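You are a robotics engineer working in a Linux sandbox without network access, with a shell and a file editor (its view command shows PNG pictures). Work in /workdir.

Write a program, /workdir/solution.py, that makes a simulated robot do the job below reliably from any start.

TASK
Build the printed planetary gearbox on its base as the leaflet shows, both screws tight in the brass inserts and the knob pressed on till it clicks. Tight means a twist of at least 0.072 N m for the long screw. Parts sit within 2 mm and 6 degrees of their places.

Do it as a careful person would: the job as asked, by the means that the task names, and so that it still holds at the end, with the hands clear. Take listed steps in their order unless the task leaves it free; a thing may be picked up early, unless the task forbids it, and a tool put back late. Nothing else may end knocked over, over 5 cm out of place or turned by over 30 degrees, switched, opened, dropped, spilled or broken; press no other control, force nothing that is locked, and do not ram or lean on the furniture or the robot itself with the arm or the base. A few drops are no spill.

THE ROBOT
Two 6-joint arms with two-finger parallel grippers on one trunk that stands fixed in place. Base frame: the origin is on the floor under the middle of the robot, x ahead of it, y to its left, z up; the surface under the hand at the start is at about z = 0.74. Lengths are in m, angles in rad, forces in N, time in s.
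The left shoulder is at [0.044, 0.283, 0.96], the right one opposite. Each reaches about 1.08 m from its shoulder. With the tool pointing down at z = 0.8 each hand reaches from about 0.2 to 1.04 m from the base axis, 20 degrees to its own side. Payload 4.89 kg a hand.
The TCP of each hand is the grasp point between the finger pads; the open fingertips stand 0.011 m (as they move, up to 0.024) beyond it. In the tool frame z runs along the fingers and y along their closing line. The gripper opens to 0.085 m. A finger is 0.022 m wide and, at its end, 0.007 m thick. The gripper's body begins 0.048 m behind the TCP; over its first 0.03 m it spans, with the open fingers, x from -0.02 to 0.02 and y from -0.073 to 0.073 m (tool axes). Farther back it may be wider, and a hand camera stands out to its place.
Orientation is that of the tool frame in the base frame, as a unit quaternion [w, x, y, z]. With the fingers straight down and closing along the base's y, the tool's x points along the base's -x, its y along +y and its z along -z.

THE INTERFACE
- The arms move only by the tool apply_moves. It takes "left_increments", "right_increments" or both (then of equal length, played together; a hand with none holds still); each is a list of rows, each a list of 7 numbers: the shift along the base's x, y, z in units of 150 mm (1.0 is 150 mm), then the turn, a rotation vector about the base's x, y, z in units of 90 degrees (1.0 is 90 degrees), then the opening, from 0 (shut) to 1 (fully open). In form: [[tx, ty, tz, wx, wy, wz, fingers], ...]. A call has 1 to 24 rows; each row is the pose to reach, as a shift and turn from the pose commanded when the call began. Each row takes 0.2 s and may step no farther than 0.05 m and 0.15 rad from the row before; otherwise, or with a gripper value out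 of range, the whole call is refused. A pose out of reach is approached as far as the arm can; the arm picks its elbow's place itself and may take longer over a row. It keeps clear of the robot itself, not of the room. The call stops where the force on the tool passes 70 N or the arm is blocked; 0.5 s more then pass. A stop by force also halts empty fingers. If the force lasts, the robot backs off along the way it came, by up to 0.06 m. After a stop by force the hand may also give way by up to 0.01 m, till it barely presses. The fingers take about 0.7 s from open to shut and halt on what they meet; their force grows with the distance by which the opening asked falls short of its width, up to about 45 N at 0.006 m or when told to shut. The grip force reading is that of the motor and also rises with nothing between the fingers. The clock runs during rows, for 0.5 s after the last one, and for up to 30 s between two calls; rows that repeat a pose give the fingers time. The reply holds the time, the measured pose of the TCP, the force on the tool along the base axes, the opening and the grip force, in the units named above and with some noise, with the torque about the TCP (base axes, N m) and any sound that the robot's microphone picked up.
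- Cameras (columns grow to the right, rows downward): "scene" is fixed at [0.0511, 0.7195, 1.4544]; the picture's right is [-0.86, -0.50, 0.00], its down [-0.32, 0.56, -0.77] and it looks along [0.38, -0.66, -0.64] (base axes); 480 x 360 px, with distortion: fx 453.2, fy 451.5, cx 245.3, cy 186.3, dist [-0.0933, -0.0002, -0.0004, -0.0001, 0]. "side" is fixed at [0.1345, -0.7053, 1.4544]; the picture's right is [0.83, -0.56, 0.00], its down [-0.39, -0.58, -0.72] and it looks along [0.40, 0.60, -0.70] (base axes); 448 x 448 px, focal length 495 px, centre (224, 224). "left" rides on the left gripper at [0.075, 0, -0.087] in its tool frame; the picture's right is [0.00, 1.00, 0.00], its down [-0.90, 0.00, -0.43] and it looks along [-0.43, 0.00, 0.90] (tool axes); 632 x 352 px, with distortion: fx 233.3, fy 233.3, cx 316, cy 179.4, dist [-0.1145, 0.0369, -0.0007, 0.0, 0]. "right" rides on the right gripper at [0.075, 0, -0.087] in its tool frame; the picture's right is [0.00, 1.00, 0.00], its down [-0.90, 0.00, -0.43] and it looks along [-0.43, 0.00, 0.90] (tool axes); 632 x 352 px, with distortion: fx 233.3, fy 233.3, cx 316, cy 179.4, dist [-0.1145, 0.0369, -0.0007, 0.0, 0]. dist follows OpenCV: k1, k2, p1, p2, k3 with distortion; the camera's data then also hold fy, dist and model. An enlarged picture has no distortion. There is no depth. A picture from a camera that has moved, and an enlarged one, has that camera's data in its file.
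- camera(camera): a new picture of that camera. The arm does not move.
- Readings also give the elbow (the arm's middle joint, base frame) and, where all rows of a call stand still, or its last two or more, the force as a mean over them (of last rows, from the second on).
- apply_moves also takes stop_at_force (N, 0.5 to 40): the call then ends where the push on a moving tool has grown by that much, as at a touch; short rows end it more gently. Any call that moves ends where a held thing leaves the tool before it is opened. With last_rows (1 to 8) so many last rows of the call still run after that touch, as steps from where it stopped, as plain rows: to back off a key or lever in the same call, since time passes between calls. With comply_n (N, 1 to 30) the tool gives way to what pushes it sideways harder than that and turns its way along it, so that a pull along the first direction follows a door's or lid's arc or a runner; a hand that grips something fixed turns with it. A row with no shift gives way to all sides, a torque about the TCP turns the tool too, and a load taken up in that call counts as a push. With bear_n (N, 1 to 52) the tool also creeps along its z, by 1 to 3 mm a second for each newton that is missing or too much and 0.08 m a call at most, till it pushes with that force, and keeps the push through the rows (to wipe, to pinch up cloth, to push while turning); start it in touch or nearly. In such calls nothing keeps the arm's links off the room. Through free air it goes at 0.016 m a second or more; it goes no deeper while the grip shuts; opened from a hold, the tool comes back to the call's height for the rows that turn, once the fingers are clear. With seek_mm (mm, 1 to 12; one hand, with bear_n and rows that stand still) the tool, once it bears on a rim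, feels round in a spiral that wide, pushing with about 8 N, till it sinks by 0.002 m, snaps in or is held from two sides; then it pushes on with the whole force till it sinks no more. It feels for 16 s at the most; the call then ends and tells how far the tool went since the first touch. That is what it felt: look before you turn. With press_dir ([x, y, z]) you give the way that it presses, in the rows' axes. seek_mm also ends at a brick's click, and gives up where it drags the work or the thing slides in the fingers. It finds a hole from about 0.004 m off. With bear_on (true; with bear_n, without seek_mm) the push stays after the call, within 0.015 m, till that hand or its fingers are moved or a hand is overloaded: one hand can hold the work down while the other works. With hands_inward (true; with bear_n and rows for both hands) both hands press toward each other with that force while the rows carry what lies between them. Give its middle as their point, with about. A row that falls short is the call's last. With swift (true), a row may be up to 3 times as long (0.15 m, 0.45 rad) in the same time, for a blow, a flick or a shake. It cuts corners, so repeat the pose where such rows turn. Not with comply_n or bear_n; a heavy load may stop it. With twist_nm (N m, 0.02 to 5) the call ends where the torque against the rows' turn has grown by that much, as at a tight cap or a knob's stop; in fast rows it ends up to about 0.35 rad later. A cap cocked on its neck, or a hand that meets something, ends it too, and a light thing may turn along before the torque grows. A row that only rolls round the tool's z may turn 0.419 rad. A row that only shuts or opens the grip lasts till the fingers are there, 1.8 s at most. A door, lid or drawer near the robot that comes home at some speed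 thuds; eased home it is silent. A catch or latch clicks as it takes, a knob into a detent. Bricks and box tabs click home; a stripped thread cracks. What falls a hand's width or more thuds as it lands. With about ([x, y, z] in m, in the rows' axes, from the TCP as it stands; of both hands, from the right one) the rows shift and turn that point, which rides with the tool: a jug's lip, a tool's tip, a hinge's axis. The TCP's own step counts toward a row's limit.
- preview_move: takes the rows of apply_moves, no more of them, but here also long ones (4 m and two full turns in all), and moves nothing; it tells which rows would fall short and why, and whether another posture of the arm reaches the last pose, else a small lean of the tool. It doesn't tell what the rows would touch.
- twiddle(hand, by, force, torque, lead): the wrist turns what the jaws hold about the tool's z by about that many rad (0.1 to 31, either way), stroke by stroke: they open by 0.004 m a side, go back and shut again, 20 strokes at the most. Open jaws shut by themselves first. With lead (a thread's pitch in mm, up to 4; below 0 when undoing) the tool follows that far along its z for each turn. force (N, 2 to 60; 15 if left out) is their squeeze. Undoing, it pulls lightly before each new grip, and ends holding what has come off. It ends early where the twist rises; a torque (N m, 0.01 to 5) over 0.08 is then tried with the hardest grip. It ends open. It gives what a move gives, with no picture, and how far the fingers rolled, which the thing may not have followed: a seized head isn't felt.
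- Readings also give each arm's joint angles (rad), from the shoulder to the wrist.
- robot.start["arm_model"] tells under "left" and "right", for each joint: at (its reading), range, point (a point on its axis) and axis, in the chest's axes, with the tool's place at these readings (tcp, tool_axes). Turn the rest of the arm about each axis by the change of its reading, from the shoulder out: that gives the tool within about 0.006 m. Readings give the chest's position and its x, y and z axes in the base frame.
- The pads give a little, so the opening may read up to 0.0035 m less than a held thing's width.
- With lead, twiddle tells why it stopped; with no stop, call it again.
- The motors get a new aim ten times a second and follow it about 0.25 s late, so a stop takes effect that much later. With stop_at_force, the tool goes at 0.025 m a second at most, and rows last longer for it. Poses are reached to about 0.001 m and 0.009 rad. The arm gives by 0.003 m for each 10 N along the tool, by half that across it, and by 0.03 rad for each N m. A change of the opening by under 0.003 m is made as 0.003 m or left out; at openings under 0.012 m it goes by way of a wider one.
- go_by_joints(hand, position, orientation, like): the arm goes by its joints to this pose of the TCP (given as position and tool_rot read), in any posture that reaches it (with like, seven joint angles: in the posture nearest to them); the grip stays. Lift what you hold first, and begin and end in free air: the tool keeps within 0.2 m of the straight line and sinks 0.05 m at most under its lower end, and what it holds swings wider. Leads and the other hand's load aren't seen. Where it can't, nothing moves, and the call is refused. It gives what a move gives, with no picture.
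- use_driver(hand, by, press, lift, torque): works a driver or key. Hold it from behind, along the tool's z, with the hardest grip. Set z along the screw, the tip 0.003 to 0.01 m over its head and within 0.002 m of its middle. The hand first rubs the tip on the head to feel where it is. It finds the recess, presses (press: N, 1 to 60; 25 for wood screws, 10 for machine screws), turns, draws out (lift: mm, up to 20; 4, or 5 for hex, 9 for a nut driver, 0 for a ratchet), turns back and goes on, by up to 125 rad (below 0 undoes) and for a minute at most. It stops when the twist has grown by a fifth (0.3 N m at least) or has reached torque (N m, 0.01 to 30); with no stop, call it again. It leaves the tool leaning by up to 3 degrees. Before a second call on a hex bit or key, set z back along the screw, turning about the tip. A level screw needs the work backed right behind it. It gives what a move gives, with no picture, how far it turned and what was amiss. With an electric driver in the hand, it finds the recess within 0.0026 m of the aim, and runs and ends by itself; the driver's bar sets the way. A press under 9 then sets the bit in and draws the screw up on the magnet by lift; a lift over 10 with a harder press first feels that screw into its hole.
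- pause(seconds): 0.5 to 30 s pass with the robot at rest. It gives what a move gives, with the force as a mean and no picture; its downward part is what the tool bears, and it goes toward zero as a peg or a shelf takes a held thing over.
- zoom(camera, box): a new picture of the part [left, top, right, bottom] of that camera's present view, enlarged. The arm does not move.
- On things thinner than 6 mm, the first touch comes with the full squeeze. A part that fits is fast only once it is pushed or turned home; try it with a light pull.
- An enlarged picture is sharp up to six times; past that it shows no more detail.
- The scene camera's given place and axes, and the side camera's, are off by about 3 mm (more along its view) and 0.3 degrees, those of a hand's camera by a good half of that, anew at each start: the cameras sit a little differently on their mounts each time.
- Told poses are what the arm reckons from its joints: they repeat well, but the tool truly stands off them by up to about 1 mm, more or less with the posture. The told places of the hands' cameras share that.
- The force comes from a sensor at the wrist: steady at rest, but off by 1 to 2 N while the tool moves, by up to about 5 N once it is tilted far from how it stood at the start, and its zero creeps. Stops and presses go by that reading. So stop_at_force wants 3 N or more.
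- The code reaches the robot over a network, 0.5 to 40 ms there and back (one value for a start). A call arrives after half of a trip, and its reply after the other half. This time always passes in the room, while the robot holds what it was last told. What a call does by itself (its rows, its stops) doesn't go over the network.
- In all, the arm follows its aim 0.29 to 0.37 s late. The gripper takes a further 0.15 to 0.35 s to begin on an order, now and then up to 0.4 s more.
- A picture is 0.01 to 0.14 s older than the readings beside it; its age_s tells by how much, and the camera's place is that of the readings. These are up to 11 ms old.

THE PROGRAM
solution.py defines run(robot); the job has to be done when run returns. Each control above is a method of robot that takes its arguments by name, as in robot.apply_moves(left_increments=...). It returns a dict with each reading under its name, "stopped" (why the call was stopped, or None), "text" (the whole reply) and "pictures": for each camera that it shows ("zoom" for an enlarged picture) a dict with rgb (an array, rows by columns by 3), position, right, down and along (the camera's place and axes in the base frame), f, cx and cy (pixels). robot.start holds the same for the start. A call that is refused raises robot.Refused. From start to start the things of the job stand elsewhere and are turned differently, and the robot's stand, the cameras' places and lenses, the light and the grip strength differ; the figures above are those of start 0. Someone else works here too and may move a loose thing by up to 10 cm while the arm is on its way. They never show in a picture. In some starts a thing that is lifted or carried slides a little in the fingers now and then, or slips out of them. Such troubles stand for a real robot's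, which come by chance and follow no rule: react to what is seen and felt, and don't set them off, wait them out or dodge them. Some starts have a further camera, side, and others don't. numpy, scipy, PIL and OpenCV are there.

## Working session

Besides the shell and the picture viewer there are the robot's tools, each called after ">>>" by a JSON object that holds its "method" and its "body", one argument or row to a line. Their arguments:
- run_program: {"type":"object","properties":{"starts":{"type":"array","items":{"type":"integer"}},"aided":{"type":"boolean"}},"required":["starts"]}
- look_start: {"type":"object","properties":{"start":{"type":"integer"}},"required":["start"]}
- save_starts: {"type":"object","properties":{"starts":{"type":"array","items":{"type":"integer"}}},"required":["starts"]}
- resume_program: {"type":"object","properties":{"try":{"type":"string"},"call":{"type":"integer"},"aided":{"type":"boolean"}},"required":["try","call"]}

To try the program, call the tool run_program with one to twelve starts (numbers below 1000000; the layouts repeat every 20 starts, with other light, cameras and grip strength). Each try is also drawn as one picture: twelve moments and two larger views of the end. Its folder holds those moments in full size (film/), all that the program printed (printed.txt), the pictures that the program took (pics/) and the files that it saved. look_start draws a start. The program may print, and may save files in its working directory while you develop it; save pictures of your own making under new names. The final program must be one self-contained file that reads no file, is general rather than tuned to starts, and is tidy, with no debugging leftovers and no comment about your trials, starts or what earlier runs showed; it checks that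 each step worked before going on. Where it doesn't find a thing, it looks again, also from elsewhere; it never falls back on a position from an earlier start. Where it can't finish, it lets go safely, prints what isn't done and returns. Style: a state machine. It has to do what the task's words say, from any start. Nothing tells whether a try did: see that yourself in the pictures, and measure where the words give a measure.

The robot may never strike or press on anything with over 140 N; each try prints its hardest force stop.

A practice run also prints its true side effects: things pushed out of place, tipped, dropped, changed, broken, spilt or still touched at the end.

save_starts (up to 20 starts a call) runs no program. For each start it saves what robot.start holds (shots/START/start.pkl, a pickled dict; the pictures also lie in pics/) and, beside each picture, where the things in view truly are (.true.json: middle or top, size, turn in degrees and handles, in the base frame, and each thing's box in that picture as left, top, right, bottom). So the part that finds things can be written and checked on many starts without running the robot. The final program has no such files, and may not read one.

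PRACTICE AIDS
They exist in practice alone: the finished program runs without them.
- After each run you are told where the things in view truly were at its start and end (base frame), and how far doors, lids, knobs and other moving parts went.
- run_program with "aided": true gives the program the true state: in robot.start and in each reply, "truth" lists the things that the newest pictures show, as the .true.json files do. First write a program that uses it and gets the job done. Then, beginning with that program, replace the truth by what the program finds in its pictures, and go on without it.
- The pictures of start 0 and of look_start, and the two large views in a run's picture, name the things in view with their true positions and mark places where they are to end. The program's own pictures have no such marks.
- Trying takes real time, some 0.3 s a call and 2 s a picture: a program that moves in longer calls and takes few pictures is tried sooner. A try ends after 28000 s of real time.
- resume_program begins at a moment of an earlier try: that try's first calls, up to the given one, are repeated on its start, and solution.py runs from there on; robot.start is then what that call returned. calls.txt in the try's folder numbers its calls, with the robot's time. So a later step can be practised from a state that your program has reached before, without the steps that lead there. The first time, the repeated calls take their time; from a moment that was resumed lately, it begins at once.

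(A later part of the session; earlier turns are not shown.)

```bash
cd /workdir; cat src/h_steps.py src/i_bench.py
```

```text
# ---------------------------------------------------------------- the leaflet

class Step:
    """One part to build in. Heights are in mm.

    seat: how high its lower end stands over the table when it is home
    entry: how far above its seat it may first touch
    slack: how far above its seat it is in far enough to be let go
    spot: where it stands on the base, or the number of a carrier's pin
    twist: how far (rad) it may be turned to and fro to make it go in
    press: the force (N) that pushes it home
    """

    def __init__(self, name, kind, seat, entry, slack, spot=(0, 0), twist=0.0, press=0.0):
        self.name, self.kind, self.spot, self.twist, self.press = name, kind, spot, twist, press
        self.seat, self.entry, self.slack = seat * MM, entry * MM, slack * MM


def planets(stage, seat):
    return [Step(f"planet {pin + 1} of stage {stage}", PLANET, seat, 11, 6, pin) for pin in range(3)]


STEPS = [
    Step("the bearing in the base", BEARING, 26, 4, 2.9, press=15),
    Step("the output carrier", OUTPUT_CARRIER, 17, 16, 5),
    *planets(1, 41),
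    *(Step(f"dowel {n + 1}", DOWEL, 10, 20, 11, spot) for n, spot in enumerate(DOWEL_HOLES)),
    Step("the lower ring", RING, 30, 58, 5, twist=0.02),
    Step("the middle carrier", MIDDLE_CARRIER, 41, 12, 6, twist=0.25),
    *planets(2, 62),
    Step("the upper ring", RING, 54, 34, 5, twist=0.02),
    Step("the sun gear", SUN, 62, 12, 6, twist=0.25),
    Step("the cover", COVER, 78, 26, 2, twist=0.02),
    Step("the bearing in the cover", BEARING, 82, 22, 2.9, press=15),
    *(Step(f"screw {n + 1}", SCREW, 29, 57, 20, spot) for n, spot in enumerate(INSERTS)),
    Step("the screws tightened and the driver back in its block", DRIVER, 0, 64, 10),
    Step("the knob", KNOB, 93, 11, 6, press=38),
]


# ---------------------------------------------------------------- the workbench

SURVEY_STATIONS = [(x, y) for x, way in ((0.575, 1), (0.335, -1)) for y in (-0.48, -0.25, 0.0, 0.2)[::way]]
CARRIERS = (OUTPUT_CARRIER, MIDDLE_CARRIER)


class Bench:
    """What is known about the table, how it is found out, and the ways of the hands over it."""

    def __init__(self, robot):
        self.robot = robot
        self.left, self.right = Hand(robot, "left"), Hand(robot, "right")
        self.hand = self.left
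        self.base = self.room = self.first_survey = None
        self.fixtures = {}   # the rack, the board and the driver's block
        self.loose = []      # the driver, and the parts that wait to be built in
        self.built = []      # parts that are home

    def things(self):
        return [self.base, *self.fixtures.values(), *self.loose, *self.built]

    def last(self, *kinds):
        return next(thing for thing in reversed(self.built) if thing.kind in kinds)

    def heights(self, without=None):
        away = (without, self.right.load, self.left.load)
        return self.room.heights([thing for thing in self.things() if thing not in away])

    # ------------------------------------------------------------ getting about

    def is_clear(self, heights, hand, tool):
        rows = hand.body(tool, max(hand.width, hand.opening))
        if hand.load:
            held = carry(tool @ hand.grasp, hand.load.kind.hull)
            rows = np.vstack([rows, np.column_stack([held, np.full(len(held), 3)])])
        return self.room.clearance(heights, rows) >= 8 * MM

    def travel(self, hand, goal):
        """Takes a hand up, across and down to a pose, as low as is clear of everything."""
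        heights, lowest, ways = self.heights(), max(hand.aim[2, 3], goal[2, 3]), []
        for level in [lowest, *np.arange(lowest + 0.02, 1.2, 0.02)]:
            ends = [shift(z=level - end[2, 3]) @ end for end in (hand.aim, goal)]
            line = hand.line(*ends, 0.02)
            if all(self.is_clear(heights, hand, tool) for tool in [ends[0], *line]):
                ways.append(ends)
                if all(map(hand.reaches, line)):
                    ways = [ends]
                    break
        if not hand.go(*(ways[0] if ways else ends), goal, step=0.025 if hand.load else 0.04):
            raise Trouble("the hand did not get to its place")

    def clear_above(self, hand, tool):
        """The pose, raised until the hand is well clear there."""
        heights = self.heights()
        while tool[2, 3] < 1.15 and not self.is_clear(heights, hand, tool):
            tool = shift(z=0.01) @ tool
        return tool

    def look_at(self, point, yaw, span, back=0.075, blinds=()):
        """A picture of a point from above, with the tool that far back from it if the arm gets there."""
        hand, height = self.hand, max(point[2] + 0.085, 0.86)
        tools = [self.clear_above(hand, pointing_down((*point[:2], height), yaw) @ shift(x, y))
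                 for x, y in ((-back, 0), (-0.04, 0.05), (-0.04, -0.05), (0, 0.06), (0, -0.06), (0.04, 0))]
        tools += [self.clear_above(hand, pointing_down((point[0] + x, point[1], height + 0.04))) for x in (0.08, 0.13)]
        costs = [(not hand.reaches(tool), tool[2, 3] + 0.05 * (i > 0) + 0.002 * i) for i, tool in enumerate(tools)]
        self.travel(hand, tools[costs.index(min(costs))])
        return hand.look(point, span, blinds)

    def park(self, hand):
        raised = shift(z=max(1.13 - hand.aim[2, 3], 0)) @ hand.aim
        hand.go(raised, pointing_down((0.35, 0.68 * hand.side, 1.15)))

    def use(self, hand):
        if hand is not self.hand:
            self.park(self.hand)
            self.hand = hand

    # ------------------------------------------------------------ learning the table

    def take_survey(self, aside=0.0):
        self.use(self.right)
        hand, views = self.right, []
        hand.opening = FULL_WIDTH
        hand.rise(1.12 - hand.aim[2, 3], 0.04)
        for x, y in np.add(SURVEY_STATIONS, (0.4 * aside, -aside)):
            hand.go(pointing_down((x, y, 1.12)))
            views.append(hand.look(np.array([x + 0.006, y, TABLE]), 0.43))
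        return Survey(views)

    def find_fixtures(self, survey):
        """Notes where the rack, the driver's block and the board are. What stands on them goes with them."""
        guesses = {RACK: survey.find(RACK)}
        guesses[BLOCK] = [shift(*place[:2, 3], TABLE) @ spin(angle)
                          for place in survey.find(DRIVER) for angle in np.arange(0, np.pi, 0.06)]
        guesses[BOARD] = [shift(*place[:2, 3], TABLE) @ spin(angle) @ shift(62 * MM, side * 28 * MM)
                          for place in survey.find(BEARING) for angle in np.arange(0, 2 * np.pi, 0.05)
                          for side in (-1, 1)]
        for kind, poses in guesses.items():
            known = self.fixtures.get(kind)
            stays = survey.measure(kind, [known.place])[1] if known else -1
            place, share = survey.measure(kind, poses, 3 * MM) if poses else (None, -1)
            if share > stays + 0.1 and known is None:
                self.fixtures[kind] = Thing(kind, place)
            elif share > stays + 0.1 and apart(place, known.place) > 4 * MM:
                for thing in self.loose:
                    if kind.shape.hides(thing.centre[None] + UP * 0.3, thing.centre - UP * 0.3):
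                        thing.place = place @ inverse(known.place) @ thing.place
                known.place = place

    def find_parts(self, survey):
        for kind in (BEARING, *CARRIERS, PLANET, RING, SUN, COVER, KNOB, DRIVER):
            count = sum(step.kind is kind for step in STEPS)
            self.loose += [Thing(kind, place) for place in survey.find(kind, count)]
        self.loose += [Thing(kind, self.fixtures[RACK].place @ shift(x * MM, 0, 6 * MM))
                       for kind, x in zip((DOWEL, DOWEL, SCREW, SCREW), RACK_SLOTS)]

    def calibrate(self, hand):
        """Finds out how a hand's camera truly sits, from views of the bare base."""
        self.use(hand)
        top, views = self.base.top, []
        for yaw, back, height in ((0, -0.075, 0.13), (0, 0.02, 0.09), (0.7, 0, 0.18), (1.4, -0.06, 0.1), (-1, 0, 0.1)):
            self.travel(hand, self.clear_above(hand, pointing_down(top + UP * height, -hand.side * yaw) @ shift(back)))
            views.append(hand.look(top, 0.1))
        mount, place = calibrate(views, BASE.shape, shift(z=TABLE - self.base.place[2, 3]) @ self.base.place)
        if fit(BASE.shape, views, place, doubts(0.1, 0.1))[1] < 0.5:
            raise Trouble("the base is not where it was")
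        hand.mount, self.base.place = mount, place

    def inspect(self, kind, point):
        """Looks closely for a thing that lies near a point. Returns its pose and the share of edges that agree."""
        over = pointing_down((point[0] + 0.075, point[1], 0.9))
        self.use(self.right if self.right.reaches(over) or point[1] < 0 else self.left)
        self.hand.opening = FULL_WIDTH
        heights = self.heights()
        around = heights[self.room.cells(point + grid(kind.size / 2, 4 * MM))]
        levels, counts = np.unique(np.round((np.maximum(around, TABLE) - TABLE) / MM), return_counts=True)
        grounds = [level for level in levels[np.argsort(-counts)[:2]] if level < 110] or [0]
        target = np.r_[point[:2], TABLE + grounds[0] * MM + kind.width / 2]
        views = [self.look_at(target, yaw * self.hand.side, 1.3 * kind.size + 0.05, back)
                 for yaw, back in ((0, 0.075), (-0.6, 0.0), (0.9, 0.01))]
        return rummage(kind, views, target, grounds)

    def hunt(self, part, aside):
        """Finds a part that is not where it was known to be. Returns whether that worked."""
        kind, found = part.kind, []
        others = [thing for thing in self.things() if thing.kind is kind and thing is not part]

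        def is_new(point):
            return all(np.linalg.norm(point[:2] - thing.centre[:2]) > kind.width / 2 + 2 * MM
                       or abs(point[2] - thing.centre[2]) > max(kind.height, 20 * MM) for thing in others)

        def try_at(point):
            place, share = self.inspect(kind, point)
            if share > kind.sure and is_new(carry(place, UP * kind.height / 2)):
                found.append((share, place))
                return share > 0.62
            return False

        def is_known(points):
            return cv2.dilate(self.room.heights([self.base], known_only=True)[self.room.cells(points)],
                              np.ones((9, 9))) > 0

        last_seen = part.centre
        self.loose.remove(part)
        try:
            if try_at(last_seen):
                survey = None
            else:
                survey = self.take_survey(aside)
                self.find_fixtures(survey)
                points = [point for point, _ in survey.changes(self.first_survey, kind, is_known, 6)] * (aside == 0)
                if kind.mark:
                    points = [carry(place, UP * kind.height / 2) for place in survey.find(kind, 8)][:3] + points
                points = [point for point in points if is_new(point)]
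                any(map(try_at, points + [self.base.top]))
        finally:
            self.loose.append(part)
        if found:
            part.place, part.lost = max(found, key=lambda result: result[0])[1], False
        if survey:
            self.room = Room(survey, self.things())
        return bool(found)

    # ------------------------------------------------------------ the gearbox

    def stack_shape(self):
        """The base with those of its parts that cannot turn or shift on it."""
        shape, back = BASE.shape, inverse(self.base.place)
        for thing in self.built:
            offset = carry(back, thing.place[:3, 3])
            if thing.kind in (BEARING, RING, COVER):
                shape = shape.plus(thing.kind.shape, offset * UP)
            elif thing.kind in CARRIERS:
                shape = shape.plus(Shape().cylinder(23, 16, 35), offset * UP)
        return shape

    def stack_top(self):
        return max((thing.top for thing in (self.base, *self.built) if thing.kind in (BASE, RING, COVER)),
                   key=lambda point: point[2])

    def move_stack(self, place):
        change = place @ inverse(self.base.place)
        for thing in (self.base, *self.built):
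            thing.place = change @ thing.place

    def measure_stack(self, hand):
        """Looks at the gearbox and brings its pose up to date. Returns the picture."""
        view = hand.look_past(self.stack_top(), 0.1)
        place, share = locate(BASE, [view], self.base.place, doubts(3, 0.1, 0, 0.02), shape=self.stack_shape())
        if share < BASE.sure:
            self.base.lost = True
            raise Trouble("the gearbox is not where it was")
        self.move_stack(place)
        return view

    def find_stack(self):
        """Looks for the gearbox from high up, all round where it was."""
        hand, shape, views = self.hand, self.stack_shape(), []
        for y in (-0.04, 0.04):
            self.travel(hand, self.clear_above(hand, shift(0.12, y, 0.17) @ pointing_down(self.stack_top())))
            views.append(hand.look(self.stack_top(), 0.36))
        places = [self.base.place @ spin(angle) for angle in np.arange(-1.5, 1.6, 0.1)]
        starts = best_of(shape, views, places, grid(0.12, 4 * MM), 4 * MM, 3)
        place, share = max((locate(BASE, views, start, doubts(5, 0.1, 0, 0.08), shape=shape) for start in starts),
                           key=lambda result: result[1])
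        if share < BASE.sure:
            raise Trouble("the gearbox is not to be seen")
        self.move_stack(place)
        self.base.lost = False
```

```bash
cd /workdir; cat src/j_build.py
```

```text
# ---------------------------------------------------------------- the job

HOVER = 0.075
TOOTH = np.pi / 6
BIT = UP * 5 * MM          # the bit's point in the driver's frame
SCREW_HEAD = Shape().cylinder(4.5, 61, 64, ANY).rim(4.5, 64).rim(3.6, 65)
PATIENCE = 9               # troubles in one step before the job is given up


def cramp(room):
    """The cost of having only that much room."""
    return 12 * MM / room if room > 0 else 25 - room / MM


def grip_styles(kind):
    """The ways in which the pads may lie on a thing, the plainest first: cost, and the tool in the thing's frame."""
    full, styles = kind.middle[2] - kind.tips, []
    for angle in np.arange(-24, 25) * 0.125:
        margins = [0.011] + [margin for margin in (0.007, 0.0045, 0.003, 0.0016) if angle]
        for margin, side in {(margin, side * (margin < 0.011)) for margin in margins for side in (-1, 1)}:
            depth = full if margin == 0.011 else min(full, margin)
            tool = pose(kind.middle) @ lean(angle) @ DOWN @ shift(side * (0.011 - margin), 0, depth - tip_length(kind.width))
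            corners = carry(tool, [(x, 0, tip_length(kind.width)) for x in (-0.011, 0.011)])
            beyond = max(kind.tips - corners[:, 2].min(), 0)
            styles.append((10 * abs(angle) + 0.6 * beyond / MM + 0.5 * (0.011 / margin - 1), tool))
    return sorted(styles, key=lambda style: style[0])


class Builder(Bench):
    """The state machine. Each state is a method that returns the name of the next state."""

    def __init__(self, robot):
        super().__init__(robot)
        self.index = 0
        self.troubles = 0
        self.part = None       # the thing being worked with
        self.approach = None   # the tool pose that grips it
        self.goal = None       # its pose when it is home
        self.early = 0.0       # how far above that the hand has to let it go
        self.entrance = None   # its pose just before it goes in
        self.failed = []       # tool poses that did not work
        self.tight = []        # screws that are tight
        self.steadying = False

    @property
    def step(self):
        return STEPS[self.index]

    def run(self, state="survey"):
        while state:
            try:
                state = getattr(self, state)()
            except (Trouble, self.robot.Refused) as trouble:
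                print(f"{self.step.name}: {trouble}")
                self.troubles += 1
                state = "recover" if self.troubles < PATIENCE else "give_up"

    # ------------------------------------------------------------ learning the table

    def survey(self):
        self.right.rise(max(1.12 - self.right.aim[2, 3], 0), 0.04)
        survey = self.take_survey(0.03 * (self.troubles % 3))
        self.fixtures, self.loose = {}, []
        bases = survey.find(BASE)
        self.find_fixtures(survey)
        if not bases or len(self.fixtures) < 3:
            raise Trouble("the base or a stand of the kit is not to be seen")
        self.base = Thing(BASE, bases[0])
        self.find_parts(survey)
        self.room = Room(survey, self.things())
        for hand in (self.right, self.left):
            self.calibrate(hand)
        self.first_survey = survey
        return "choose"

    def search(self):
        if not self.hunt(self.part, 0.04 * (self.troubles % 2 == 0)):
            raise Trouble("it is not to be seen")
        return "choose"

    # ------------------------------------------------------------ taking a part

    def grip_width(self, kind):
        return max(kind.width + (12 if kind.period else 8) * MM, 14 * MM)

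    def frames(self, thing):
        """The thing's pose, turned about its axis in the ways in which the jaws can close on it."""
        kind, place = thing.kind, thing.place
        if kind is DRIVER and tilt_of(place) < 0.5:
            return [place @ spin(angle) for angle in np.arange(4) * np.pi / 2 if abs((place @ spin(angle))[1, 0]) > 0.6]
        if kind.period == np.pi / 2:
            frames = [place @ spin(angle) for angle in np.arange(4) * np.pi / 2]
        else:
            level = np.arctan2(place[2, 1], place[2, 0]) if tilt_of(place) > 0.01 else 0
            frames = [place @ spin(level + angle) for angle in np.arange(24) * np.pi / 12]
        return [frame for frame in frames if abs(frame[2, 1]) < 0.4]

    def best_grasp(self, thing, hands, near=None):
        """The cost, hand and tool pose of the best way to grip a thing."""
        heights, width, frames = self.heights(thing), self.grip_width(thing.kind), self.frames(thing)
        best = np.inf, None, None
        for style_cost, style in grip_styles(thing.kind):
            if style_cost > best[0]:
                break
            for frame, hand in itertools.product(frames, hands):
                tool = frame @ style
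                cost = style_cost + 10 * abs(frame[2, 1]) + 2 * (hand is not self.hand) + (hand is self.left)
                if tool[2, 2] > -0.45 or cost > best[0]:
                    continue
                cost += 0.5 * abs(hand.heading(tool) + 0.3 * hand.side)
                cost += 6 * sum(np.linalg.norm(tool - other) < 0.5 and apart(tool, other) < 0.03 for other in self.failed)
                cost += 0 if near is None else 8 * np.linalg.norm(tool - near)
                if cost < best[0] and hand.reaches(tool) and hand.reaches(tool @ shift(z=-HOVER)):
                    cost += cramp(min(self.room.clearance(heights, hand.body(tool @ shift(z=-back), opening))
                                      for back, opening in ((0, width), (0.015, width), (0.04, width))))
                    best = min(best, (cost, hand, tool), key=lambda option: option[0])
        return best

    def choose(self):
        if self.index == len(STEPS):
            return "finish"
        kind = self.step.kind
        parts = [thing for thing in self.loose if thing.kind is kind]
        if not parts:
            parts = [Thing(kind, shift(0.45, -0.2, TABLE))]
            parts[0].lost = True
            self.loose += parts
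        self.part = next((thing for thing in parts if thing.lost), None)
        if self.part:
            return "search"
        plans, hands = [], [self.right] if kind is DRIVER else [self.left, self.right]
        for thing in parts:
            flips = int(kind.either_way and tilt_of(thing.place) > 1.2)
            for thing.place in [thing.place] + [thing.place @ shift(z=kind.height) @ lean(np.pi)] * flips:
                plans.append((*self.best_grasp(thing, hands), thing, thing.place))
        _, hand, self.approach, self.part, self.part.place = min(plans, key=lambda plan: plan[0])
        if hand is None:
            raise Trouble("no hand reaches it")
        self.use(hand)
        return "pick"

    def measure_part(self):
        """Measures the part from above and from where the hand will come."""
        hand, part, kind = self.hand, self.part, self.part.kind
        in_hole = not kind.stands and tilt_of(part.place) < 0.2
        blinds = [thing.blind for thing in (self.base, *self.built, self.fixtures[RACK]) if in_hole]
        span = 1.4 * (kind.width if tilt_of(part.place) < 0.2 else kind.size) + 0.03
        views = [self.look_at(part.top if in_hole else part.centre, hand.heading(self.approach), span, blinds=blinds)]
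        self.travel(hand, self.approach @ shift(z=-HOVER))
        views.append(hand.look(part.middle, span + kind.height / 3, blinds))
        doubt = doubts(5, 3, 0.01 if in_hole else 0.3, 0.1 if kind.period or tilt_of(part.place) > 0.2 else 0)
        place, share = locate(kind, views, part.place, doubt)
        if share < kind.sure:
            part.lost = True
            raise Trouble("it is not where it was")
        part.place = upright(place @ pose(kind.middle)) @ pose(-kind.middle) if tilt_of(place) < 0.1 else place
        if kind.teeth:
            part.place = to_tooth(kind, views, part.place)

    def pick(self):
        hand, part, kind = self.hand, self.part, self.part.kind
        hand.opening = self.grip_width(kind)
        self.failed.append(self.approach)
        self.measure_part()
        self.failed.pop()
        tool = self.best_grasp(part, [hand], self.approach)[2]
        if tool is None:
            raise Trouble("the hand does not reach it")
        self.failed.append(tool)
        hull = carry(inverse(tool) @ part.place, kind.hull)
        near = tool @ shift(z=-min(tip_length(kind.width) - hull[:, 2].min() + 4 * MM, HOVER))
        hand.go(near)
        hand.settle(near, UP * tip_length(kind.width), 0.5 * MM)
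        if not hand.go(shift(*(hand.aim - near)[:2, 3]) @ tool, step=3 * MM, stop_at_force=5):
            if np.linalg.norm((hand.tool - tool)[:3, 3]) > 1.8 * MM:
                raise Trouble("the fingers met something")
        hand.set_fingers(kind.width - 3 * MM if kind is BEARING else 0)
        if not max(kind.width - 4 * MM, hand.opening + 1.5 * MM) < hand.width < kind.width + 2 * MM:
            part.lost = True
            raise Trouble("the fingers did not close on it")
        self.failed.pop()
        hand.load, hand.grasp = part, inverse(hand.tool) @ part.place
        hand.grasp[1, 3] -= carry(hand.grasp, kind.middle)[1]
        hand.rise(0.04 if kind.stands else 0.075, 8 * MM)
        self.measure_grasp()
        return "carry"

    def measure_grasp(self):
        """Measures how the part sits in the fingers; it may have slid or turned in them."""
        hand, kind = self.hand, self.part.kind
        held = hand.held
        if kind is DRIVER:
            views = [hand.look(carry(held, UP * z), span) for z, span in ((0.215, 0.075), (0.03, 0.06))]
        else:
            views = [hand.look(carry(held, UP * kind.height / 2), kind.width * 1.1 + kind.height * 0.7 + 0.02)]
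        turned = 0.1 if kind.period or tilt_of(held) > 0.2 else 0
        place, share = fit(kind.shape, views, held, doubts(0.6, 4, 0.03, turned), pivot=kind.middle)
        if share < 0.65:
            grip = hand.tool @ pose(carry(hand.grasp, kind.middle))
            places = [grip @ lean(angle) @ inverse(grip) @ held for angle in np.arange(-12, 13) * 0.04]
            slides = np.array([(x, 0, z) for x in range(-9, 10) for z in range(-12, 19)]) * MM @ hand.tool[:3, :3].T
            for start in best_of(kind.shape, views, places, slides, 1.2 * MM, 3):
                other, better = fit(kind.shape, views, start, doubts(1, 4, 0.03, turned), pivot=kind.middle)
                if better > share + 0.08:
                    place, share = other, better
        if share < 0.7 * kind.sure:
            raise Trouble("it is not clear how it sits in the fingers")
        hand.grasp = inverse(hand.tool) @ place

    # ------------------------------------------------------------ building it in

    def seat_of(self, step):
        if step.kind is DRIVER:
            return shift(*self.fixtures[BLOCK].place[:2, 3], TABLE) @ spin(yaw_of(self.part.place))
        x, y = np.multiply(PINS[step.spot] if step.kind is PLANET else step.spot, MM)
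        if step.kind is PLANET:
            x, y, _ = carry(inverse(self.base.place) @ self.last(*CARRIERS).place, (x, y, 0))
        return self.base.place @ shift(x, y, step.seat)

    def turns_at(self, step):
        """The poses at its seat that the step's part may take. Gears are turned so that their teeth mesh."""
        seat, kind = self.seat_of(step), step.kind
        first, pitch = 0, np.pi / 2 if kind.period == np.pi / 2 else np.pi / 24
        if kind in (PLANET, MIDDLE_CARRIER, SUN):
            driven = yaw_of(inverse(self.base.place) @ self.last(*CARRIERS).place)
            first, pitch = (TOOTH / 2 - 2 * driven if kind is PLANET else 4 * driven), TOOTH
        return [seat @ spin(first + angle) for angle in np.arange(0, 2 * np.pi - 1e-6, pitch)]

    def free_width(self):
        return max(self.part.kind.width + 5 * MM, 12.5 * MM)

    def best_goal(self, goals, slack, extra_cost):
        """Of poses for the held part the one that suits the hand best: cost, pose, and how early to let go."""
        hand, heights, best = self.hand, self.heights(), (np.inf, None, 0)
        for goal, early in itertools.product(goals, np.linspace(0, slack, 6)):
            tool = shift(z=early) @ goal @ inverse(hand.grasp)
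            cost = 0.5 * abs(hand.heading(tool) + 0.3 * hand.side) + 6 * early / slack + extra_cost(goal)
            if cost < best[0] and hand.reaches(tool) and hand.reaches(shift(z=0.1) @ tool):
                cost += cramp(self.room.clearance(heights, hand.body(shift(z=0.5 * MM) @ tool, self.free_width())))
                best = min(best, (cost, goal, early), key=lambda option: option[0])
        return best

    def awkwardness(self, goal):
        """The middle carrier's pins are kept away from the dowels; the driver goes back as it stood."""
        if self.part.kind is MIDDLE_CARRIER:
            return 8 * abs(wrap(yaw_of(inverse(self.base.place) @ goal) - np.pi / 4 - np.pi / 6, np.pi / 3))
        if self.part.kind is DRIVER:
            return 10 * abs(yaw_of(inverse(self.part.place) @ goal))
        return 0

    def hover_over(self, goal, height):
        """Holds the part above a pose, so far back that the camera sees both."""
        hand = self.hand
        back = min(self.part.kind.width / 2 + 11 * MM, 0.04)
        self.travel(hand, self.clear_above(hand, shift(z=height) @ goal @ inverse(hand.grasp) @ shift(-back)))
        self.measure_grasp()

    def measure_carrier(self, view):
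        top, count = self.last(*CARRIERS), self.step.spot
        shape = top.kind.shape
        for pin in range(count):
            shape = shape.plus(PLANET.shape, np.r_[PINS[pin], 0] * MM + UP * (top.kind.height - 11 * MM))
        top.place, _ = locate(top.kind, [view], top.place, doubts(2, 0.1, 0.002, 0.5), 2 * MM, shape)
        for pin in range(count):
            self.built[pin - count].place = self.seat_of(STEPS[self.index - count + pin])

    def dowel_drift(self, view):
        """How far the dowels' tops stand from where they would if the dowels did not lean in their holes."""
        view.blinds += [thing.blind for thing in (self.base, *self.built) if thing.kind in (BASE, RING)]
        drifts = []
        for dowel in (thing for thing in self.built if thing.kind is DOWEL):
            place, share = fit(DOWEL.shape, [view], dowel.place, doubts(0.1, 0.3, 0.02), pivot=UP * 0.01)
            drifts.append((carry(place, UP * DOWEL.height) - dowel.top) * (1, 1, 0) * (share > 0.4))
        return np.mean(drifts, axis=0)

    def carry(self):
        hand, step, kind = self.hand, self.step, self.part.kind
        leaning = np.arccos(np.clip(-hand.grasp[2, 2], -1, 1))
        if kind is DRIVER and leaning < 0.12 and len(self.tight) < len(INSERTS):
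            return "drive" if self.steadying else "steady"
        cost, self.goal, self.early = self.best_goal(self.turns_at(step), 0.85 * step.slack, self.awkwardness)
        if kind.stands and leaning > 0.1 and (cost > 25 or (kind.teeth and leaning > 0.6)):
            return "set_down"
        if self.goal is None:
            raise Trouble("the hand does not reach its place")
        self.hover_over(self.goal, step.entry + 0.045)
        drift = np.zeros(3)
        if kind is DRIVER:
            block = self.fixtures[BLOCK]
            place, share = locate(BLOCK, [hand.look_past(block.top, 0.1)], block.place, doubts(3, 0.1, 0, 0.03), 8 * MM)
            if share < BLOCK.sure:
                raise Trouble("the block is not where it was")
            block.place = place
        else:
            view = self.measure_stack(hand)
            if kind is PLANET:
                self.measure_carrier(view)
            elif kind in (RING, COVER):
                drift = self.dowel_drift(view)
        self.goal = min(self.turns_at(step), key=lambda goal: np.linalg.norm(goal - self.goal))
        self.entrance = shift(*drift[:2], step.entry + 3 * MM) @ self.goal
        return "insert"

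    def wiggle(self, home, radius, phase):
        """Feels about for the way in, leaning lightly on what is in the way."""
        hand = self.hand
        press = shift(z=hand.tool[2, 3] - 1.0 * MM - home[2, 3]) @ home
        pivot = pose((press @ hand.grasp)[:3, 3])
        hand.play([shift(*(radius * np.sin(t / 2) * np.array([np.cos(2 * t + phase), np.sin(2 * t + phase)])))
                   @ pivot @ spin(self.step.twist * np.sin(t)) @ inverse(pivot) @ press
                   for t in np.linspace(0, 2 * np.pi, 24)])

    def insert(self):
        hand, step = self.hand, self.step
        above = self.entrance @ inverse(hand.grasp)
        if not hand.go(above, step=0.01, stop_at_force=5):
            raise Trouble("it met something on the way down")
        hand.settle(above, hand.grasp[:3, 3], 0.35 * MM)
        depth = self.early - (5 * MM if self.early == 0 or step.press else 2 * MM)
        home = shift(*(hand.aim - above)[:2, 3], depth) @ self.goal @ inverse(hand.grasp)
        enough = step.slack if step.press else min(step.slack, self.early + 1.3 * MM)
        for attempt in range(5):
            hand.go(home, step=1.5 * MM, stop_at_force=5)
            if (hand.held - self.goal)[2, 3] < enough:
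                return "release"
            if step.kind is BEARING and attempt == 2:
                hand.bear(8, 4, seek_mm=2)
                hand.go(hand.tool)
            elif attempt < 4:
                self.wiggle(home, (0.6 + 0.4 * attempt) * MM, 2 * attempt + self.troubles)
        raise Trouble("it does not go in")

    def let_go(self):
        hand = self.hand
        hand.load = hand.grasp = None
        hand.set_fingers(self.free_width())
        hand.rise(0.03, 8 * MM)

    def release(self):
        self.part.place = self.goal
        self.let_go()
        return "press" if self.step.press else "check"

    def press(self):
        hand, part = self.hand, self.part
        down = pointing_down(part.top + UP * tip_length(12.5 * MM), hand.heading(hand.aim))
        hand.opening = 12.5 * MM
        hand.go(shift(z=0.03) @ down, shift(z=8 * MM) @ down, step=8 * MM)
        hand.go(shift(z=-5 * MM) @ down, step=1.5 * MM, stop_at_force=5)
        hand.bear(self.step.press)
        if part.kind is KNOB and not hand.heard:
            hand.bear(50)
        hand.go(shift(z=0.03) @ down, step=0.01)
        return "check"

    def check(self):
        """Makes sure that the part is home, from a second side too if the first look leaves a doubt."""
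        hand, part, kind = self.hand, self.part, self.part.kind
        blinds = [thing.blind for thing in (self.base, *self.built, self.fixtures[BLOCK])]
        span, doubt = kind.width * 1.3 + 0.03, doubts(0.3, 3, 0.02, 0.3 if kind.period else 0)
        hand.rise(0.03)
        views = [hand.look(part.top, span, blinds)]
        for yaw in (0.8, -0.8, None):
            place, share = locate(kind, views, part.place, doubt, 2 * MM)
            is_home = share > 0.6 * kind.sure and abs((place - part.place)[2, 3]) < 1.6 * MM and tilt_of(place) < 0.07
            if is_home or yaw is None:
                break
            views.append(self.look_at(part.top, yaw, span, 0.0, blinds))
            doubt[:2] = 1 * MM
        if not is_home:
            part.lost = True
            raise Trouble("it does not sit in its place")
        if kind in CARRIERS:
            part.place = upright(place)
        if kind is DRIVER and len(self.tight) < len(INSERTS):
            return "choose"
        if kind is not DRIVER:
            self.loose.remove(part)
            self.built.append(part)
        self.index, self.troubles, self.failed, hand.heard = self.index + 1, 0, [], ""
        return "choose"

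    def set_down(self):
        """Puts the part on a free spot of the table, as upright as the hand can, to be gripped anew."""
        hand, part = self.hand, self.part
        spot = self.room.free_spot(self.heights(), (0.42, 0.1 * hand.side))
        frame = hand.grasp @ spin(np.arctan2(-hand.grasp[1, 0], hand.grasp[1, 1]))
        leaning = np.arctan2(-frame[2, 0], -frame[2, 2])
        goals = [shift(*spot[:2]) @ spin(yaw) @ lean(tilt * np.sign(leaning)) @ inverse(frame) @ hand.grasp
                 for tilt in np.arange(0, abs(leaning) + 0.01, 0.15) for yaw in np.arange(12) * np.pi / 6]
        goals = [shift(z=TABLE - carry(goal, part.kind.hull)[:, 2].min()) @ goal for goal in goals]
        _, goal, early = self.best_goal(goals, 5 * MM, lambda goal: 9 * tilt_of(goal))
        if goal is None:
            raise Trouble("there is no place to put it down")
        self.travel(hand, self.clear_above(hand, shift(z=0.02) @ goal @ inverse(hand.grasp)))
        hand.go(shift(z=early - 2 * MM) @ goal @ inverse(hand.grasp), step=2 * MM, stop_at_force=4)
        part.place, part.lost = goal, True
        self.let_go()
        return "search"

    # ------------------------------------------------------------ tightening

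    def steady(self):
        """Stands the left hand's fingertips on the base plate, so that the driver cannot spin the gearbox."""
        hand, heights, options = self.left, self.heights(), []
        toward = unit((hand.shoulder - self.base.top) * (1, 1, 0) + (0, 0.3, 0))
        for quarter, angle in itertools.product(range(4), (0.6, 0.75, 0.5)):
            out, width = ((0.055, 0.044), (0.039, 0.074))[quarter % 2]
            side = self.base.place @ spin(quarter * np.pi / 2)
            tool = side @ shift(-out, 0, 0.01) @ lean(-angle) @ DOWN @ shift(-0.011, 0, -tip_length(width))
            if hand.reaches(tool) and hand.reaches(shift(z=0.1) @ tool):
                cost = cramp(self.room.clearance(heights, hand.body(shift(z=2 * MM) @ tool, width)))
                cost += 4 * side[:3, 0] @ toward + 3 * abs(angle - 0.6)
                cost += 6 * sum(np.linalg.norm(tool - other) < 0.5 for other in self.failed)
                options.append((cost, inverse(self.base.place) @ tool, width))
        if not options:
            raise Trouble("the left hand cannot hold the base")
        _, stance, hand.opening = min(options, key=lambda option: option[0])
        self.steadying = True
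        self.failed.append(self.base.place @ stance)
        self.travel(hand, self.clear_above(hand, shift(z=0.06) @ self.base.place @ stance @ shift(z=-0.05)))
        self.measure_stack(hand)
        tool = self.base.place @ stance
        hand.go(shift(z=0.01) @ tool @ shift(z=-0.05), shift(z=0.01) @ tool, step=0.01, stop_at_force=6)
        hand.go(shift(z=-5 * MM) @ tool, step=2 * MM, stop_at_force=5)
        if np.linalg.norm((hand.tool - tool)[:3, 3]) > 4 * MM:
            raise Trouble("the left hand did not get to the base plate")
        hand.bear(22, bear_on=True)
        return "drive"

    def stop_steadying(self):
        if self.steadying:
            hand = self.left
            hand.go(shift(z=0.01) @ hand.tool, shift(z=0.05) @ hand.tool @ shift(z=-0.06), step=0.01)
            self.park(hand)
            self.steadying = False

    def drive(self):
        hand = self.right
        screw = next(thing for thing in self.built if thing.kind is SCREW and thing not in self.tight)
        wanted = pointing_down((0, 0, 0), np.pi / 2 * np.sign(hand.heading(hand.aim))) @ hand.grasp
        bearing = spin(yaw_of(wanted)) @ pose(-BIT)
        self.hover_over(pose(screw.top) @ bearing, 0.03)
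        self.measure_stack(hand)
        place, share = locate(SCREW, [hand.look_past(screw.top, 0.05)], screw.place, doubts(1, 0.3), 2 * MM, SCREW_HEAD)
        head = carry(place, UP * SCREW.height) if share > SCREW.sure else screw.top
        above = pose(head + UP * 6 * MM) @ bearing @ inverse(hand.grasp)
        hand.go(shift(z=0.02) @ above, above, step=0.01)
        hand.settle(above, carry(hand.grasp, BIT), 0.4 * MM)
        reply = self.robot.use_driver(hand=hand.name, by=60, press=14, lift=4, torque=0.3)
        hand.read(reply)
        hand.aim = hand.tool
        hand.rise(0.03, 0.01)
        self.tight.append(screw)
        screw.place = shift(z=-4 * MM) @ screw.place
        if len(self.tight) == len(INSERTS):
            self.stop_steadying()
        return "carry"

    # ------------------------------------------------------------ when things go wrong, and the end

    def recover(self):
        hand = self.hand
        if self.first_survey is None:
            return "survey"
        if not hand.load and hand.opening < self.grip_width(self.step.kind):
            hand.set_fingers(self.grip_width(self.step.kind))
        if hand.load:
            hand.rise(max(self.step.entry + 5 * MM + self.step.seat + TABLE - hand.held[2, 3], 0), 4 * MM)
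        else:
            hand.go(hand.aim @ shift(z=-0.04), step=0.01)
        self.stop_steadying()
        if self.base.lost:
            self.find_stack()
        if hand.load:
            return "set_down" if self.troubles % 3 == 0 and hand.load.kind.stands else "carry"
        return "choose"

    def give_up(self):
        if self.troubles < PATIENCE + 2:
            self.stop_steadying()
            if self.hand.load:
                self.set_down()
        return "finish" if self.troubles < PATIENCE + 4 else "report"

    def finish(self):
        self.park(self.hand)
        return "report"

    def report(self):
        left = [step.name for step in STEPS[self.index:]]
        print("Not done: " + "; ".join(left) if left else "The gearbox is built.")


def run(robot):
    Builder(robot).run()
```

```bash
cd /workdir; cat dev/wrap.py; cat dev/fake.py; cat dev/m5.py; cat tools/lg.sh tools/tr.sh tools/p.py
```

```text
"""dev wrapper: logs calls and fits, saves overlays and the state at every transition"""
import sys, os, time, pickle, traceback, io, copyreg
sys.path.insert(0,'/workdir/dev')
import dv; from dv import G, np, cv2, show, overlay, mont
class Proxy:
    def __init__(s,robot,n=0): s._r=robot; s.n=n; s.start=robot.start; s.Refused=robot.Refused; s.t=0
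    def __getattr__(s,name):
        f=getattr(s._r,name)
        def call(**k):
            r=f(**k); s.n+=1; s.t=r.get('t',s.t)
            extra=[l for l in r['text'].split('\n') if l and not l.startswith(('t:','left','right','chest'))]
            extra=[l for l in extra if 'by as much as was asked' not in l]
            if name!='zoom' and extra: print('      #%d %s: %s'%(s.n,name,' | '.join(extra)[:400]))
            return r
        return call
KINDS={v.name:v for v in vars(G).values() if isinstance(v,G.Kind)}
class Pick(pickle.Pickler):
    def persistent_id(s,o):
        if isinstance(o,Proxy): return 'robot'
        if isinstance(o,G.Kind): return 'kind:'+o.name
        if isinstance(o,G.Room):
            if not hasattr(o,'_file'):
                o._file='room%d.pkl'%s.n; pickle.dump({k:v for k,v in vars(o).items()},open(o._file,'wb'))
            return 'room:'+o._file
        if isinstance(o,G.Survey):
            if not hasattr(o,'_file'):
                o._file='survey%d.pkl'%s.n
                for v in o.views: v.softened={}
                pickle.dump(o.views,open(o._file,'wb'))
            return 'surv:'+o._file
def unpick(path,robot):
    class U(pickle.Unpickler):
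        def persistent_load(s,p):
            if p=='robot': return robot
            if p.startswith('kind:'): return KINDS[p[5:]]
            if p.startswith('surv:'): return G.Survey(pickle.load(open(os.path.join(os.path.dirname(path),p[5:]),'rb')))
            r=G.Room.__new__(G.Room); r.__dict__.update(pickle.load(open(os.path.join(os.path.dirname(path),p[5:]),'rb'))); del r._file; return r
    return U(open(path,'rb')).load()
def instrument(R,verbose=1):
    shots=[]; depth=[0]
    def logged(name,fn,get):
        def f(*a,**k):
            depth[0]+=1
            try: out=fn(*a,**k)
            finally: depth[0]-=1
            if depth[0]==0:
                shape,views,place=get(a,k); caller=sys._getframe(1).f_code.co_name
                d=(out[0][:3,3]-place[:3,3])*1e3
                print('    %-14s #%d %s share %.2f  moved %5.2f %5.2f %5.2f'%(caller,R.n,show(out[0]),out[1],*d))
                for v in views[-2:]:
                    im=overlay(v,shape,out[0],crop=250); cv2.putText(im,'%d %s %.2f'%(R.n,caller[:13],out[1]),(2,12),0,0.42,(0,255,255),1,cv2.LINE_AA); shots.append(im)
            return out
        return f
    def quiet(fn):
        def f(*a,**k):
            depth[0]+=1
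            try: return fn(*a,**k)
            finally: depth[0]-=1
        return f
    G.fit=logged('fit',G.fit,lambda a,k:(a[0],a[1],a[2]))
    G.locate=logged('locate',G.locate,lambda a,k:(k.get('shape') or (a[5] if len(a)>5 else a[0].shape),a[1],a[2]))
    G.rummage=logged('rummage',G.rummage,lambda a,k:(a[0].shape,a[1],G.pose(a[2])))
    G.calibrate=quiet(G.calibrate); G.Survey.measure=quiet(G.Survey.measure)
    play=G.Hand.play
    def logplay(s,poses,**o):
        ok=False
        try:
            ok=play(s,poses,**o); return ok
        finally:
            f=sys._getframe(1); names=[]
            while f and len(names)<2 and f.f_code.co_filename.endswith('_all.py'): names.append(f.f_code.co_name); f=f.f_back
            if verbose>1 or (verbose and (o or not ok or 'travel' not in names)) :
                e=(s.tool[:3,3]-poses[-1][:3,3])*1e3
                print('      %-20s #%d %s %s err %5.1f %5.1f %5.1f F %5.1f %5.1f %5.1f w %.1f %s'%('<'.join(names),R.n,s.name[0],show(s.tool@G.DOWN),*e,*s.force,s.width*1e3,'' if ok else 'STOP'))
    G.Hand.play=logplay
    return shots
def main(robot,resume=None,stop=None,verbose=1,hook=None):
    out=sys.stdout; sys.stdout=open('log.txt','w',buffering=1); err=''
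    print(os.getcwd()); R=Proxy(robot); shots=instrument(R,verbose); t0=time.time(); c0=time.process_time()
    if resume:
        state,B,R.n=unpick(resume,R)
    else: state,B='survey',G.Builder(R)
    if hook: state=hook(B,state) or state
    for name,fn in list(vars(G.Builder).items()):
        if name in STATES:
            def mk(name,fn):
                def f(self):
                    if stop and stop(self,name): raise KeyboardInterrupt
                    with open('state%04d.pkl'%R.n,'wb') as fh:
                        p=Pick(fh); p.n=R.n; p.dump((name,self,R.n))
                    print('== %s [%s] call %d t=%.0f real %.0f cpu %.0f'%(name,G.STEPS[min(self.index,len(G.STEPS)-1)].name,R.n,R.t,time.time()-t0,time.process_time()-c0))
                    out=fn(self)
                    if name=='survey':
                        for t in self.things(): print('   ',t.kind.name,show(t.place))
                        for h in (self.right,self.left): print('    mount',h.name,h.mount*1e3)
                    if name=='choose' and out=='pick': print('    plan',self.hand.name,show(self.approach@G.DOWN),'part',show(self.part.place))
                    return out
                return f
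            setattr(G.Builder,name,mk(name,fn))
    try: B.run(state)
    except KeyboardInterrupt: print('stopped as asked')
    except Exception as e: traceback.print_exc(file=sys.stdout); err=repr(e)[:150]
    for k in range(0,len(shots),30): mont(shots[k:k+30],'fits%d.jpg'%(k//30),6)
    msg='END index %d calls %d real %.0f cpu %.0f %s'%(B.index,R.n,time.time()-t0,time.process_time()-c0,err)
    print(msg); sys.stdout=out; print(msg)
STATES=set('survey search choose pick carry insert release press check set_down steady drive recover give_up finish report'.split())
"""kinematic stand-in for the robot: real survey pictures, every later fit returns its prior"""
import sys,os,glob,pickle,time; sys.path.insert(0,'/workdir/dev')
run=sys.argv[1]; os.makedirs('/tmp/fake/'+run,exist_ok=True)
import dv; from dv import G,np,pic,show
import wrap as W
from scipy.spatial.transform import Rotation
os.chdir('/tmp/fake/'+run)
N=int(run.split('start')[-1])
class Refused(Exception): pass
class Fake:
    Refused=Refused
    def __init__(s):
        s.start=pickle.load(open('/workdir/shots/%d/start.pkl'%(N%20),'rb')); s.T={}; s.w={}; s.t=0; s.k=0
        s.pics=sorted(glob.glob('/workdir/runs/%s/pics/*_zoom.png'%run))[:8]; s.seat={}
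        for h in ('left','right'):
            w,x,y,z=s.start[h+'_tool_rot']; s.T[h]=G.pose(s.start[h+'_position'],Rotation.from_quat([x,y,z,w]).as_matrix()); s.w[h]=0.085
            s.seat[h]=G.inverse(s.T[h])@G.camera_pose(s.start['pictures'][h])
    def reply(s):
        r={'t':s.t,'stopped':None,'text':''}
        for h,T in s.T.items():
            x,y,z,w=Rotation.from_matrix(T[:3,:3]).as_quat(); r.update({h+'_tool_rot':[w,x,y,z],h+'_position':T[:3,3].copy(),h+'_width':s.w[h],h+'_force':[0,0,0]})
        return r
    def apply_moves(s,left_increments=None,right_increments=None,**o):
        h='left' if left_increments else 'right'; rows=np.array(left_increments or right_increments); assert 1<=len(rows)<=24
        prev=np.zeros(3),np.eye(3)
        for r in rows:
            cur=r[:3]*0.15,G.turn(r[3:6]*np.pi/2)
            if np.linalg.norm(cur[0]-prev[0])>0.05 or np.linalg.norm(G.turn_vector(cur[1]@prev[1].T))>0.15 or not 0<=r[6]<=1: raise Refused('row too long')
            prev=cur
        T=s.T[h]; s.T[h]=G.pose(T[:3,3]+cur[0],cur[1]@T[:3,:3]); s.t+=0.2*len(rows)+0.5; s.w[h]=rows[-1,6]*0.085
        B=s.B
        if B.steadying and h=='left' and o.get('stop_at_force')==5: s.T[h][2,3]+=0.005
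        if B.part is not None and B.hand.name==h and s.w[h]<B.part.kind.width and (B.hand.load or np.linalg.norm(B.part.middle-s.T[h][:3,3])<0.04): s.w[h]=B.part.kind.width-0.001
        return s.reply()
    def use_driver(s,**k): return s.reply()
    def pause(s,**k): return s.reply()
    def zoom(s,camera,box):
        r=s.reply(); s.k+=1
        if s.k<=8: p=pic(s.pics[s.k-1])
        else:
            C=s.T[camera]@s.seat[camera]; z=632/(box[2]-box[0]); f=233.3*z
            p=dict(position=C[:3,3],right=C[:3,0],down=C[:3,1],along=C[:3,2],f=f,cx=(316-box[0])*z,cy=(179-box[1])*z,rgb=np.zeros((352,632,3),np.uint8))
            if s.k==9: stub()
        r['pictures']={'zoom':p}; return r
def stub():
    G.fit=lambda shape,views,place,*a,**k:(place,0.9); G.locate=lambda kind,views,place,*a,**k:(place,0.9)
    G.to_tooth=lambda k,v,p:p; G.calibrate=lambda v,sh,p:(np.zeros(7),p)
    G.rummage=lambda kind,v,pt,g:(G.shift(*pt[:2],0.74),0.9)
F=Fake()
old=[f for f in sorted(glob.glob('state*.pkl')) if f!='state0000.pkl'][:1] if len(sys.argv)<3 else []
for f in glob.glob('state*.pkl'):
    if f not in old: os.remove(f)
def hook(B,state):
    F.B=B
    if old:
        F.k=99; stub()
        for h in (B.left,B.right): F.T[h.name]=h.tool; F.w[h.name]=h.width
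W.main(F,hook=hook,resume=os.path.abspath(old[0]) if old else None)
import sys; sys.path.insert(0,'/workdir/dev')
from dv import *
import re
def mount(run):
    l=[l for l in open(f'/workdir/runs/{run}/log.txt') if 'mount right' in l][0]
    return np.array(re.search(r'\[(.*?)\]',l).group(1).split(),float)*1e-3
def picof(run,call):
    fs=sorted(glob.glob(f'/workdir/runs/{run}/pics/*zoom.png'))
    calls=[int(l.split()[0]) for l in open(f'/workdir/runs/{run}/calls.txt') if 'zoom' in l]
    return fs[len(fs)-len(calls)+calls.index(call)]
def view(run,call): return load(picof(run,call),mount(run))
if __name__=='__main__':
    ims=[]
    for c in (118,120):
        v=view('017_start4',c); p,_=G.locate(G.PLANET,[v],G.shift(0.5246,-0.1576,0.74),G.doubts(2,0.01,0,0))
        ims.append(gridlines(ortho(v,p,0.011,0.011,0.00003,0.011),0.011,0.011,0.00003,0.002))
    for c in (187,189):
        v=view('017_start0',c); p,_=G.locate(G.RING,[v],G.shift(0.45287,0.15535,0.74)@G.spin(np.radians(43.1)),G.doubts(2,0.01,0,0.02))
        ims.append(gridlines(ortho(v,p,0.033,0.033,0.00009,0.024),0.033,0.033,0.00009,0.005))
    mont(ims,'/tmp/a.jpg',2)
#!/bin/bash
# compact log view: RUN [from call] [to call] [width]
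grep -v "stopped in row.*force on the tool changed" /workdir/runs/$1/log.txt | grep -v "apply_moves: hardest press\|apply_moves: stops so far: [0-9, a-zN]*$" | grep -v "<take_survey\|go<park" | awk -v a=${2:-0} -v b=${3:-99999} '{ if (match($0,/(#|call )[0-9]+/)) { s=substr($0,RSTART,RLENGTH); gsub(/[^0-9]/,"",s); n=s+0 } if (n>=a && n<=b) print }' | sed 's/  */ /g; s/\[ /[/g; s/the screws tightened and the driver back in its block/DRV/; s/ real [0-9]* cpu [0-9]*//; s/| hardest press[^|]*//; s/stops so far[^|]*//' | cut -c1-${4:-150}
#!/bin/bash
# troubles only
for r in "$@"; do echo "--- $r"; awk '/^==/ {last=$0} /^[a-zA-Z]/ && !/^\/|^END/ {print substr(last,1,70) " >> " $0}' /workdir/runs/$r/log.txt | sed 's/the screws tightened and the driver back in its block/DRV/g; s/\[[^]]*\] //; s/ real.* >>/ >>/' | cut -c1-150; done
import sys; sys.path.insert(0,'/workdir/dev')
from m5 import *
run=sys.argv[1]; calls=list(map(int,sys.argv[2:]))
mont([picof(run,c) for c in calls],'/workdir/v/a.jpg',2,1,calls)
```

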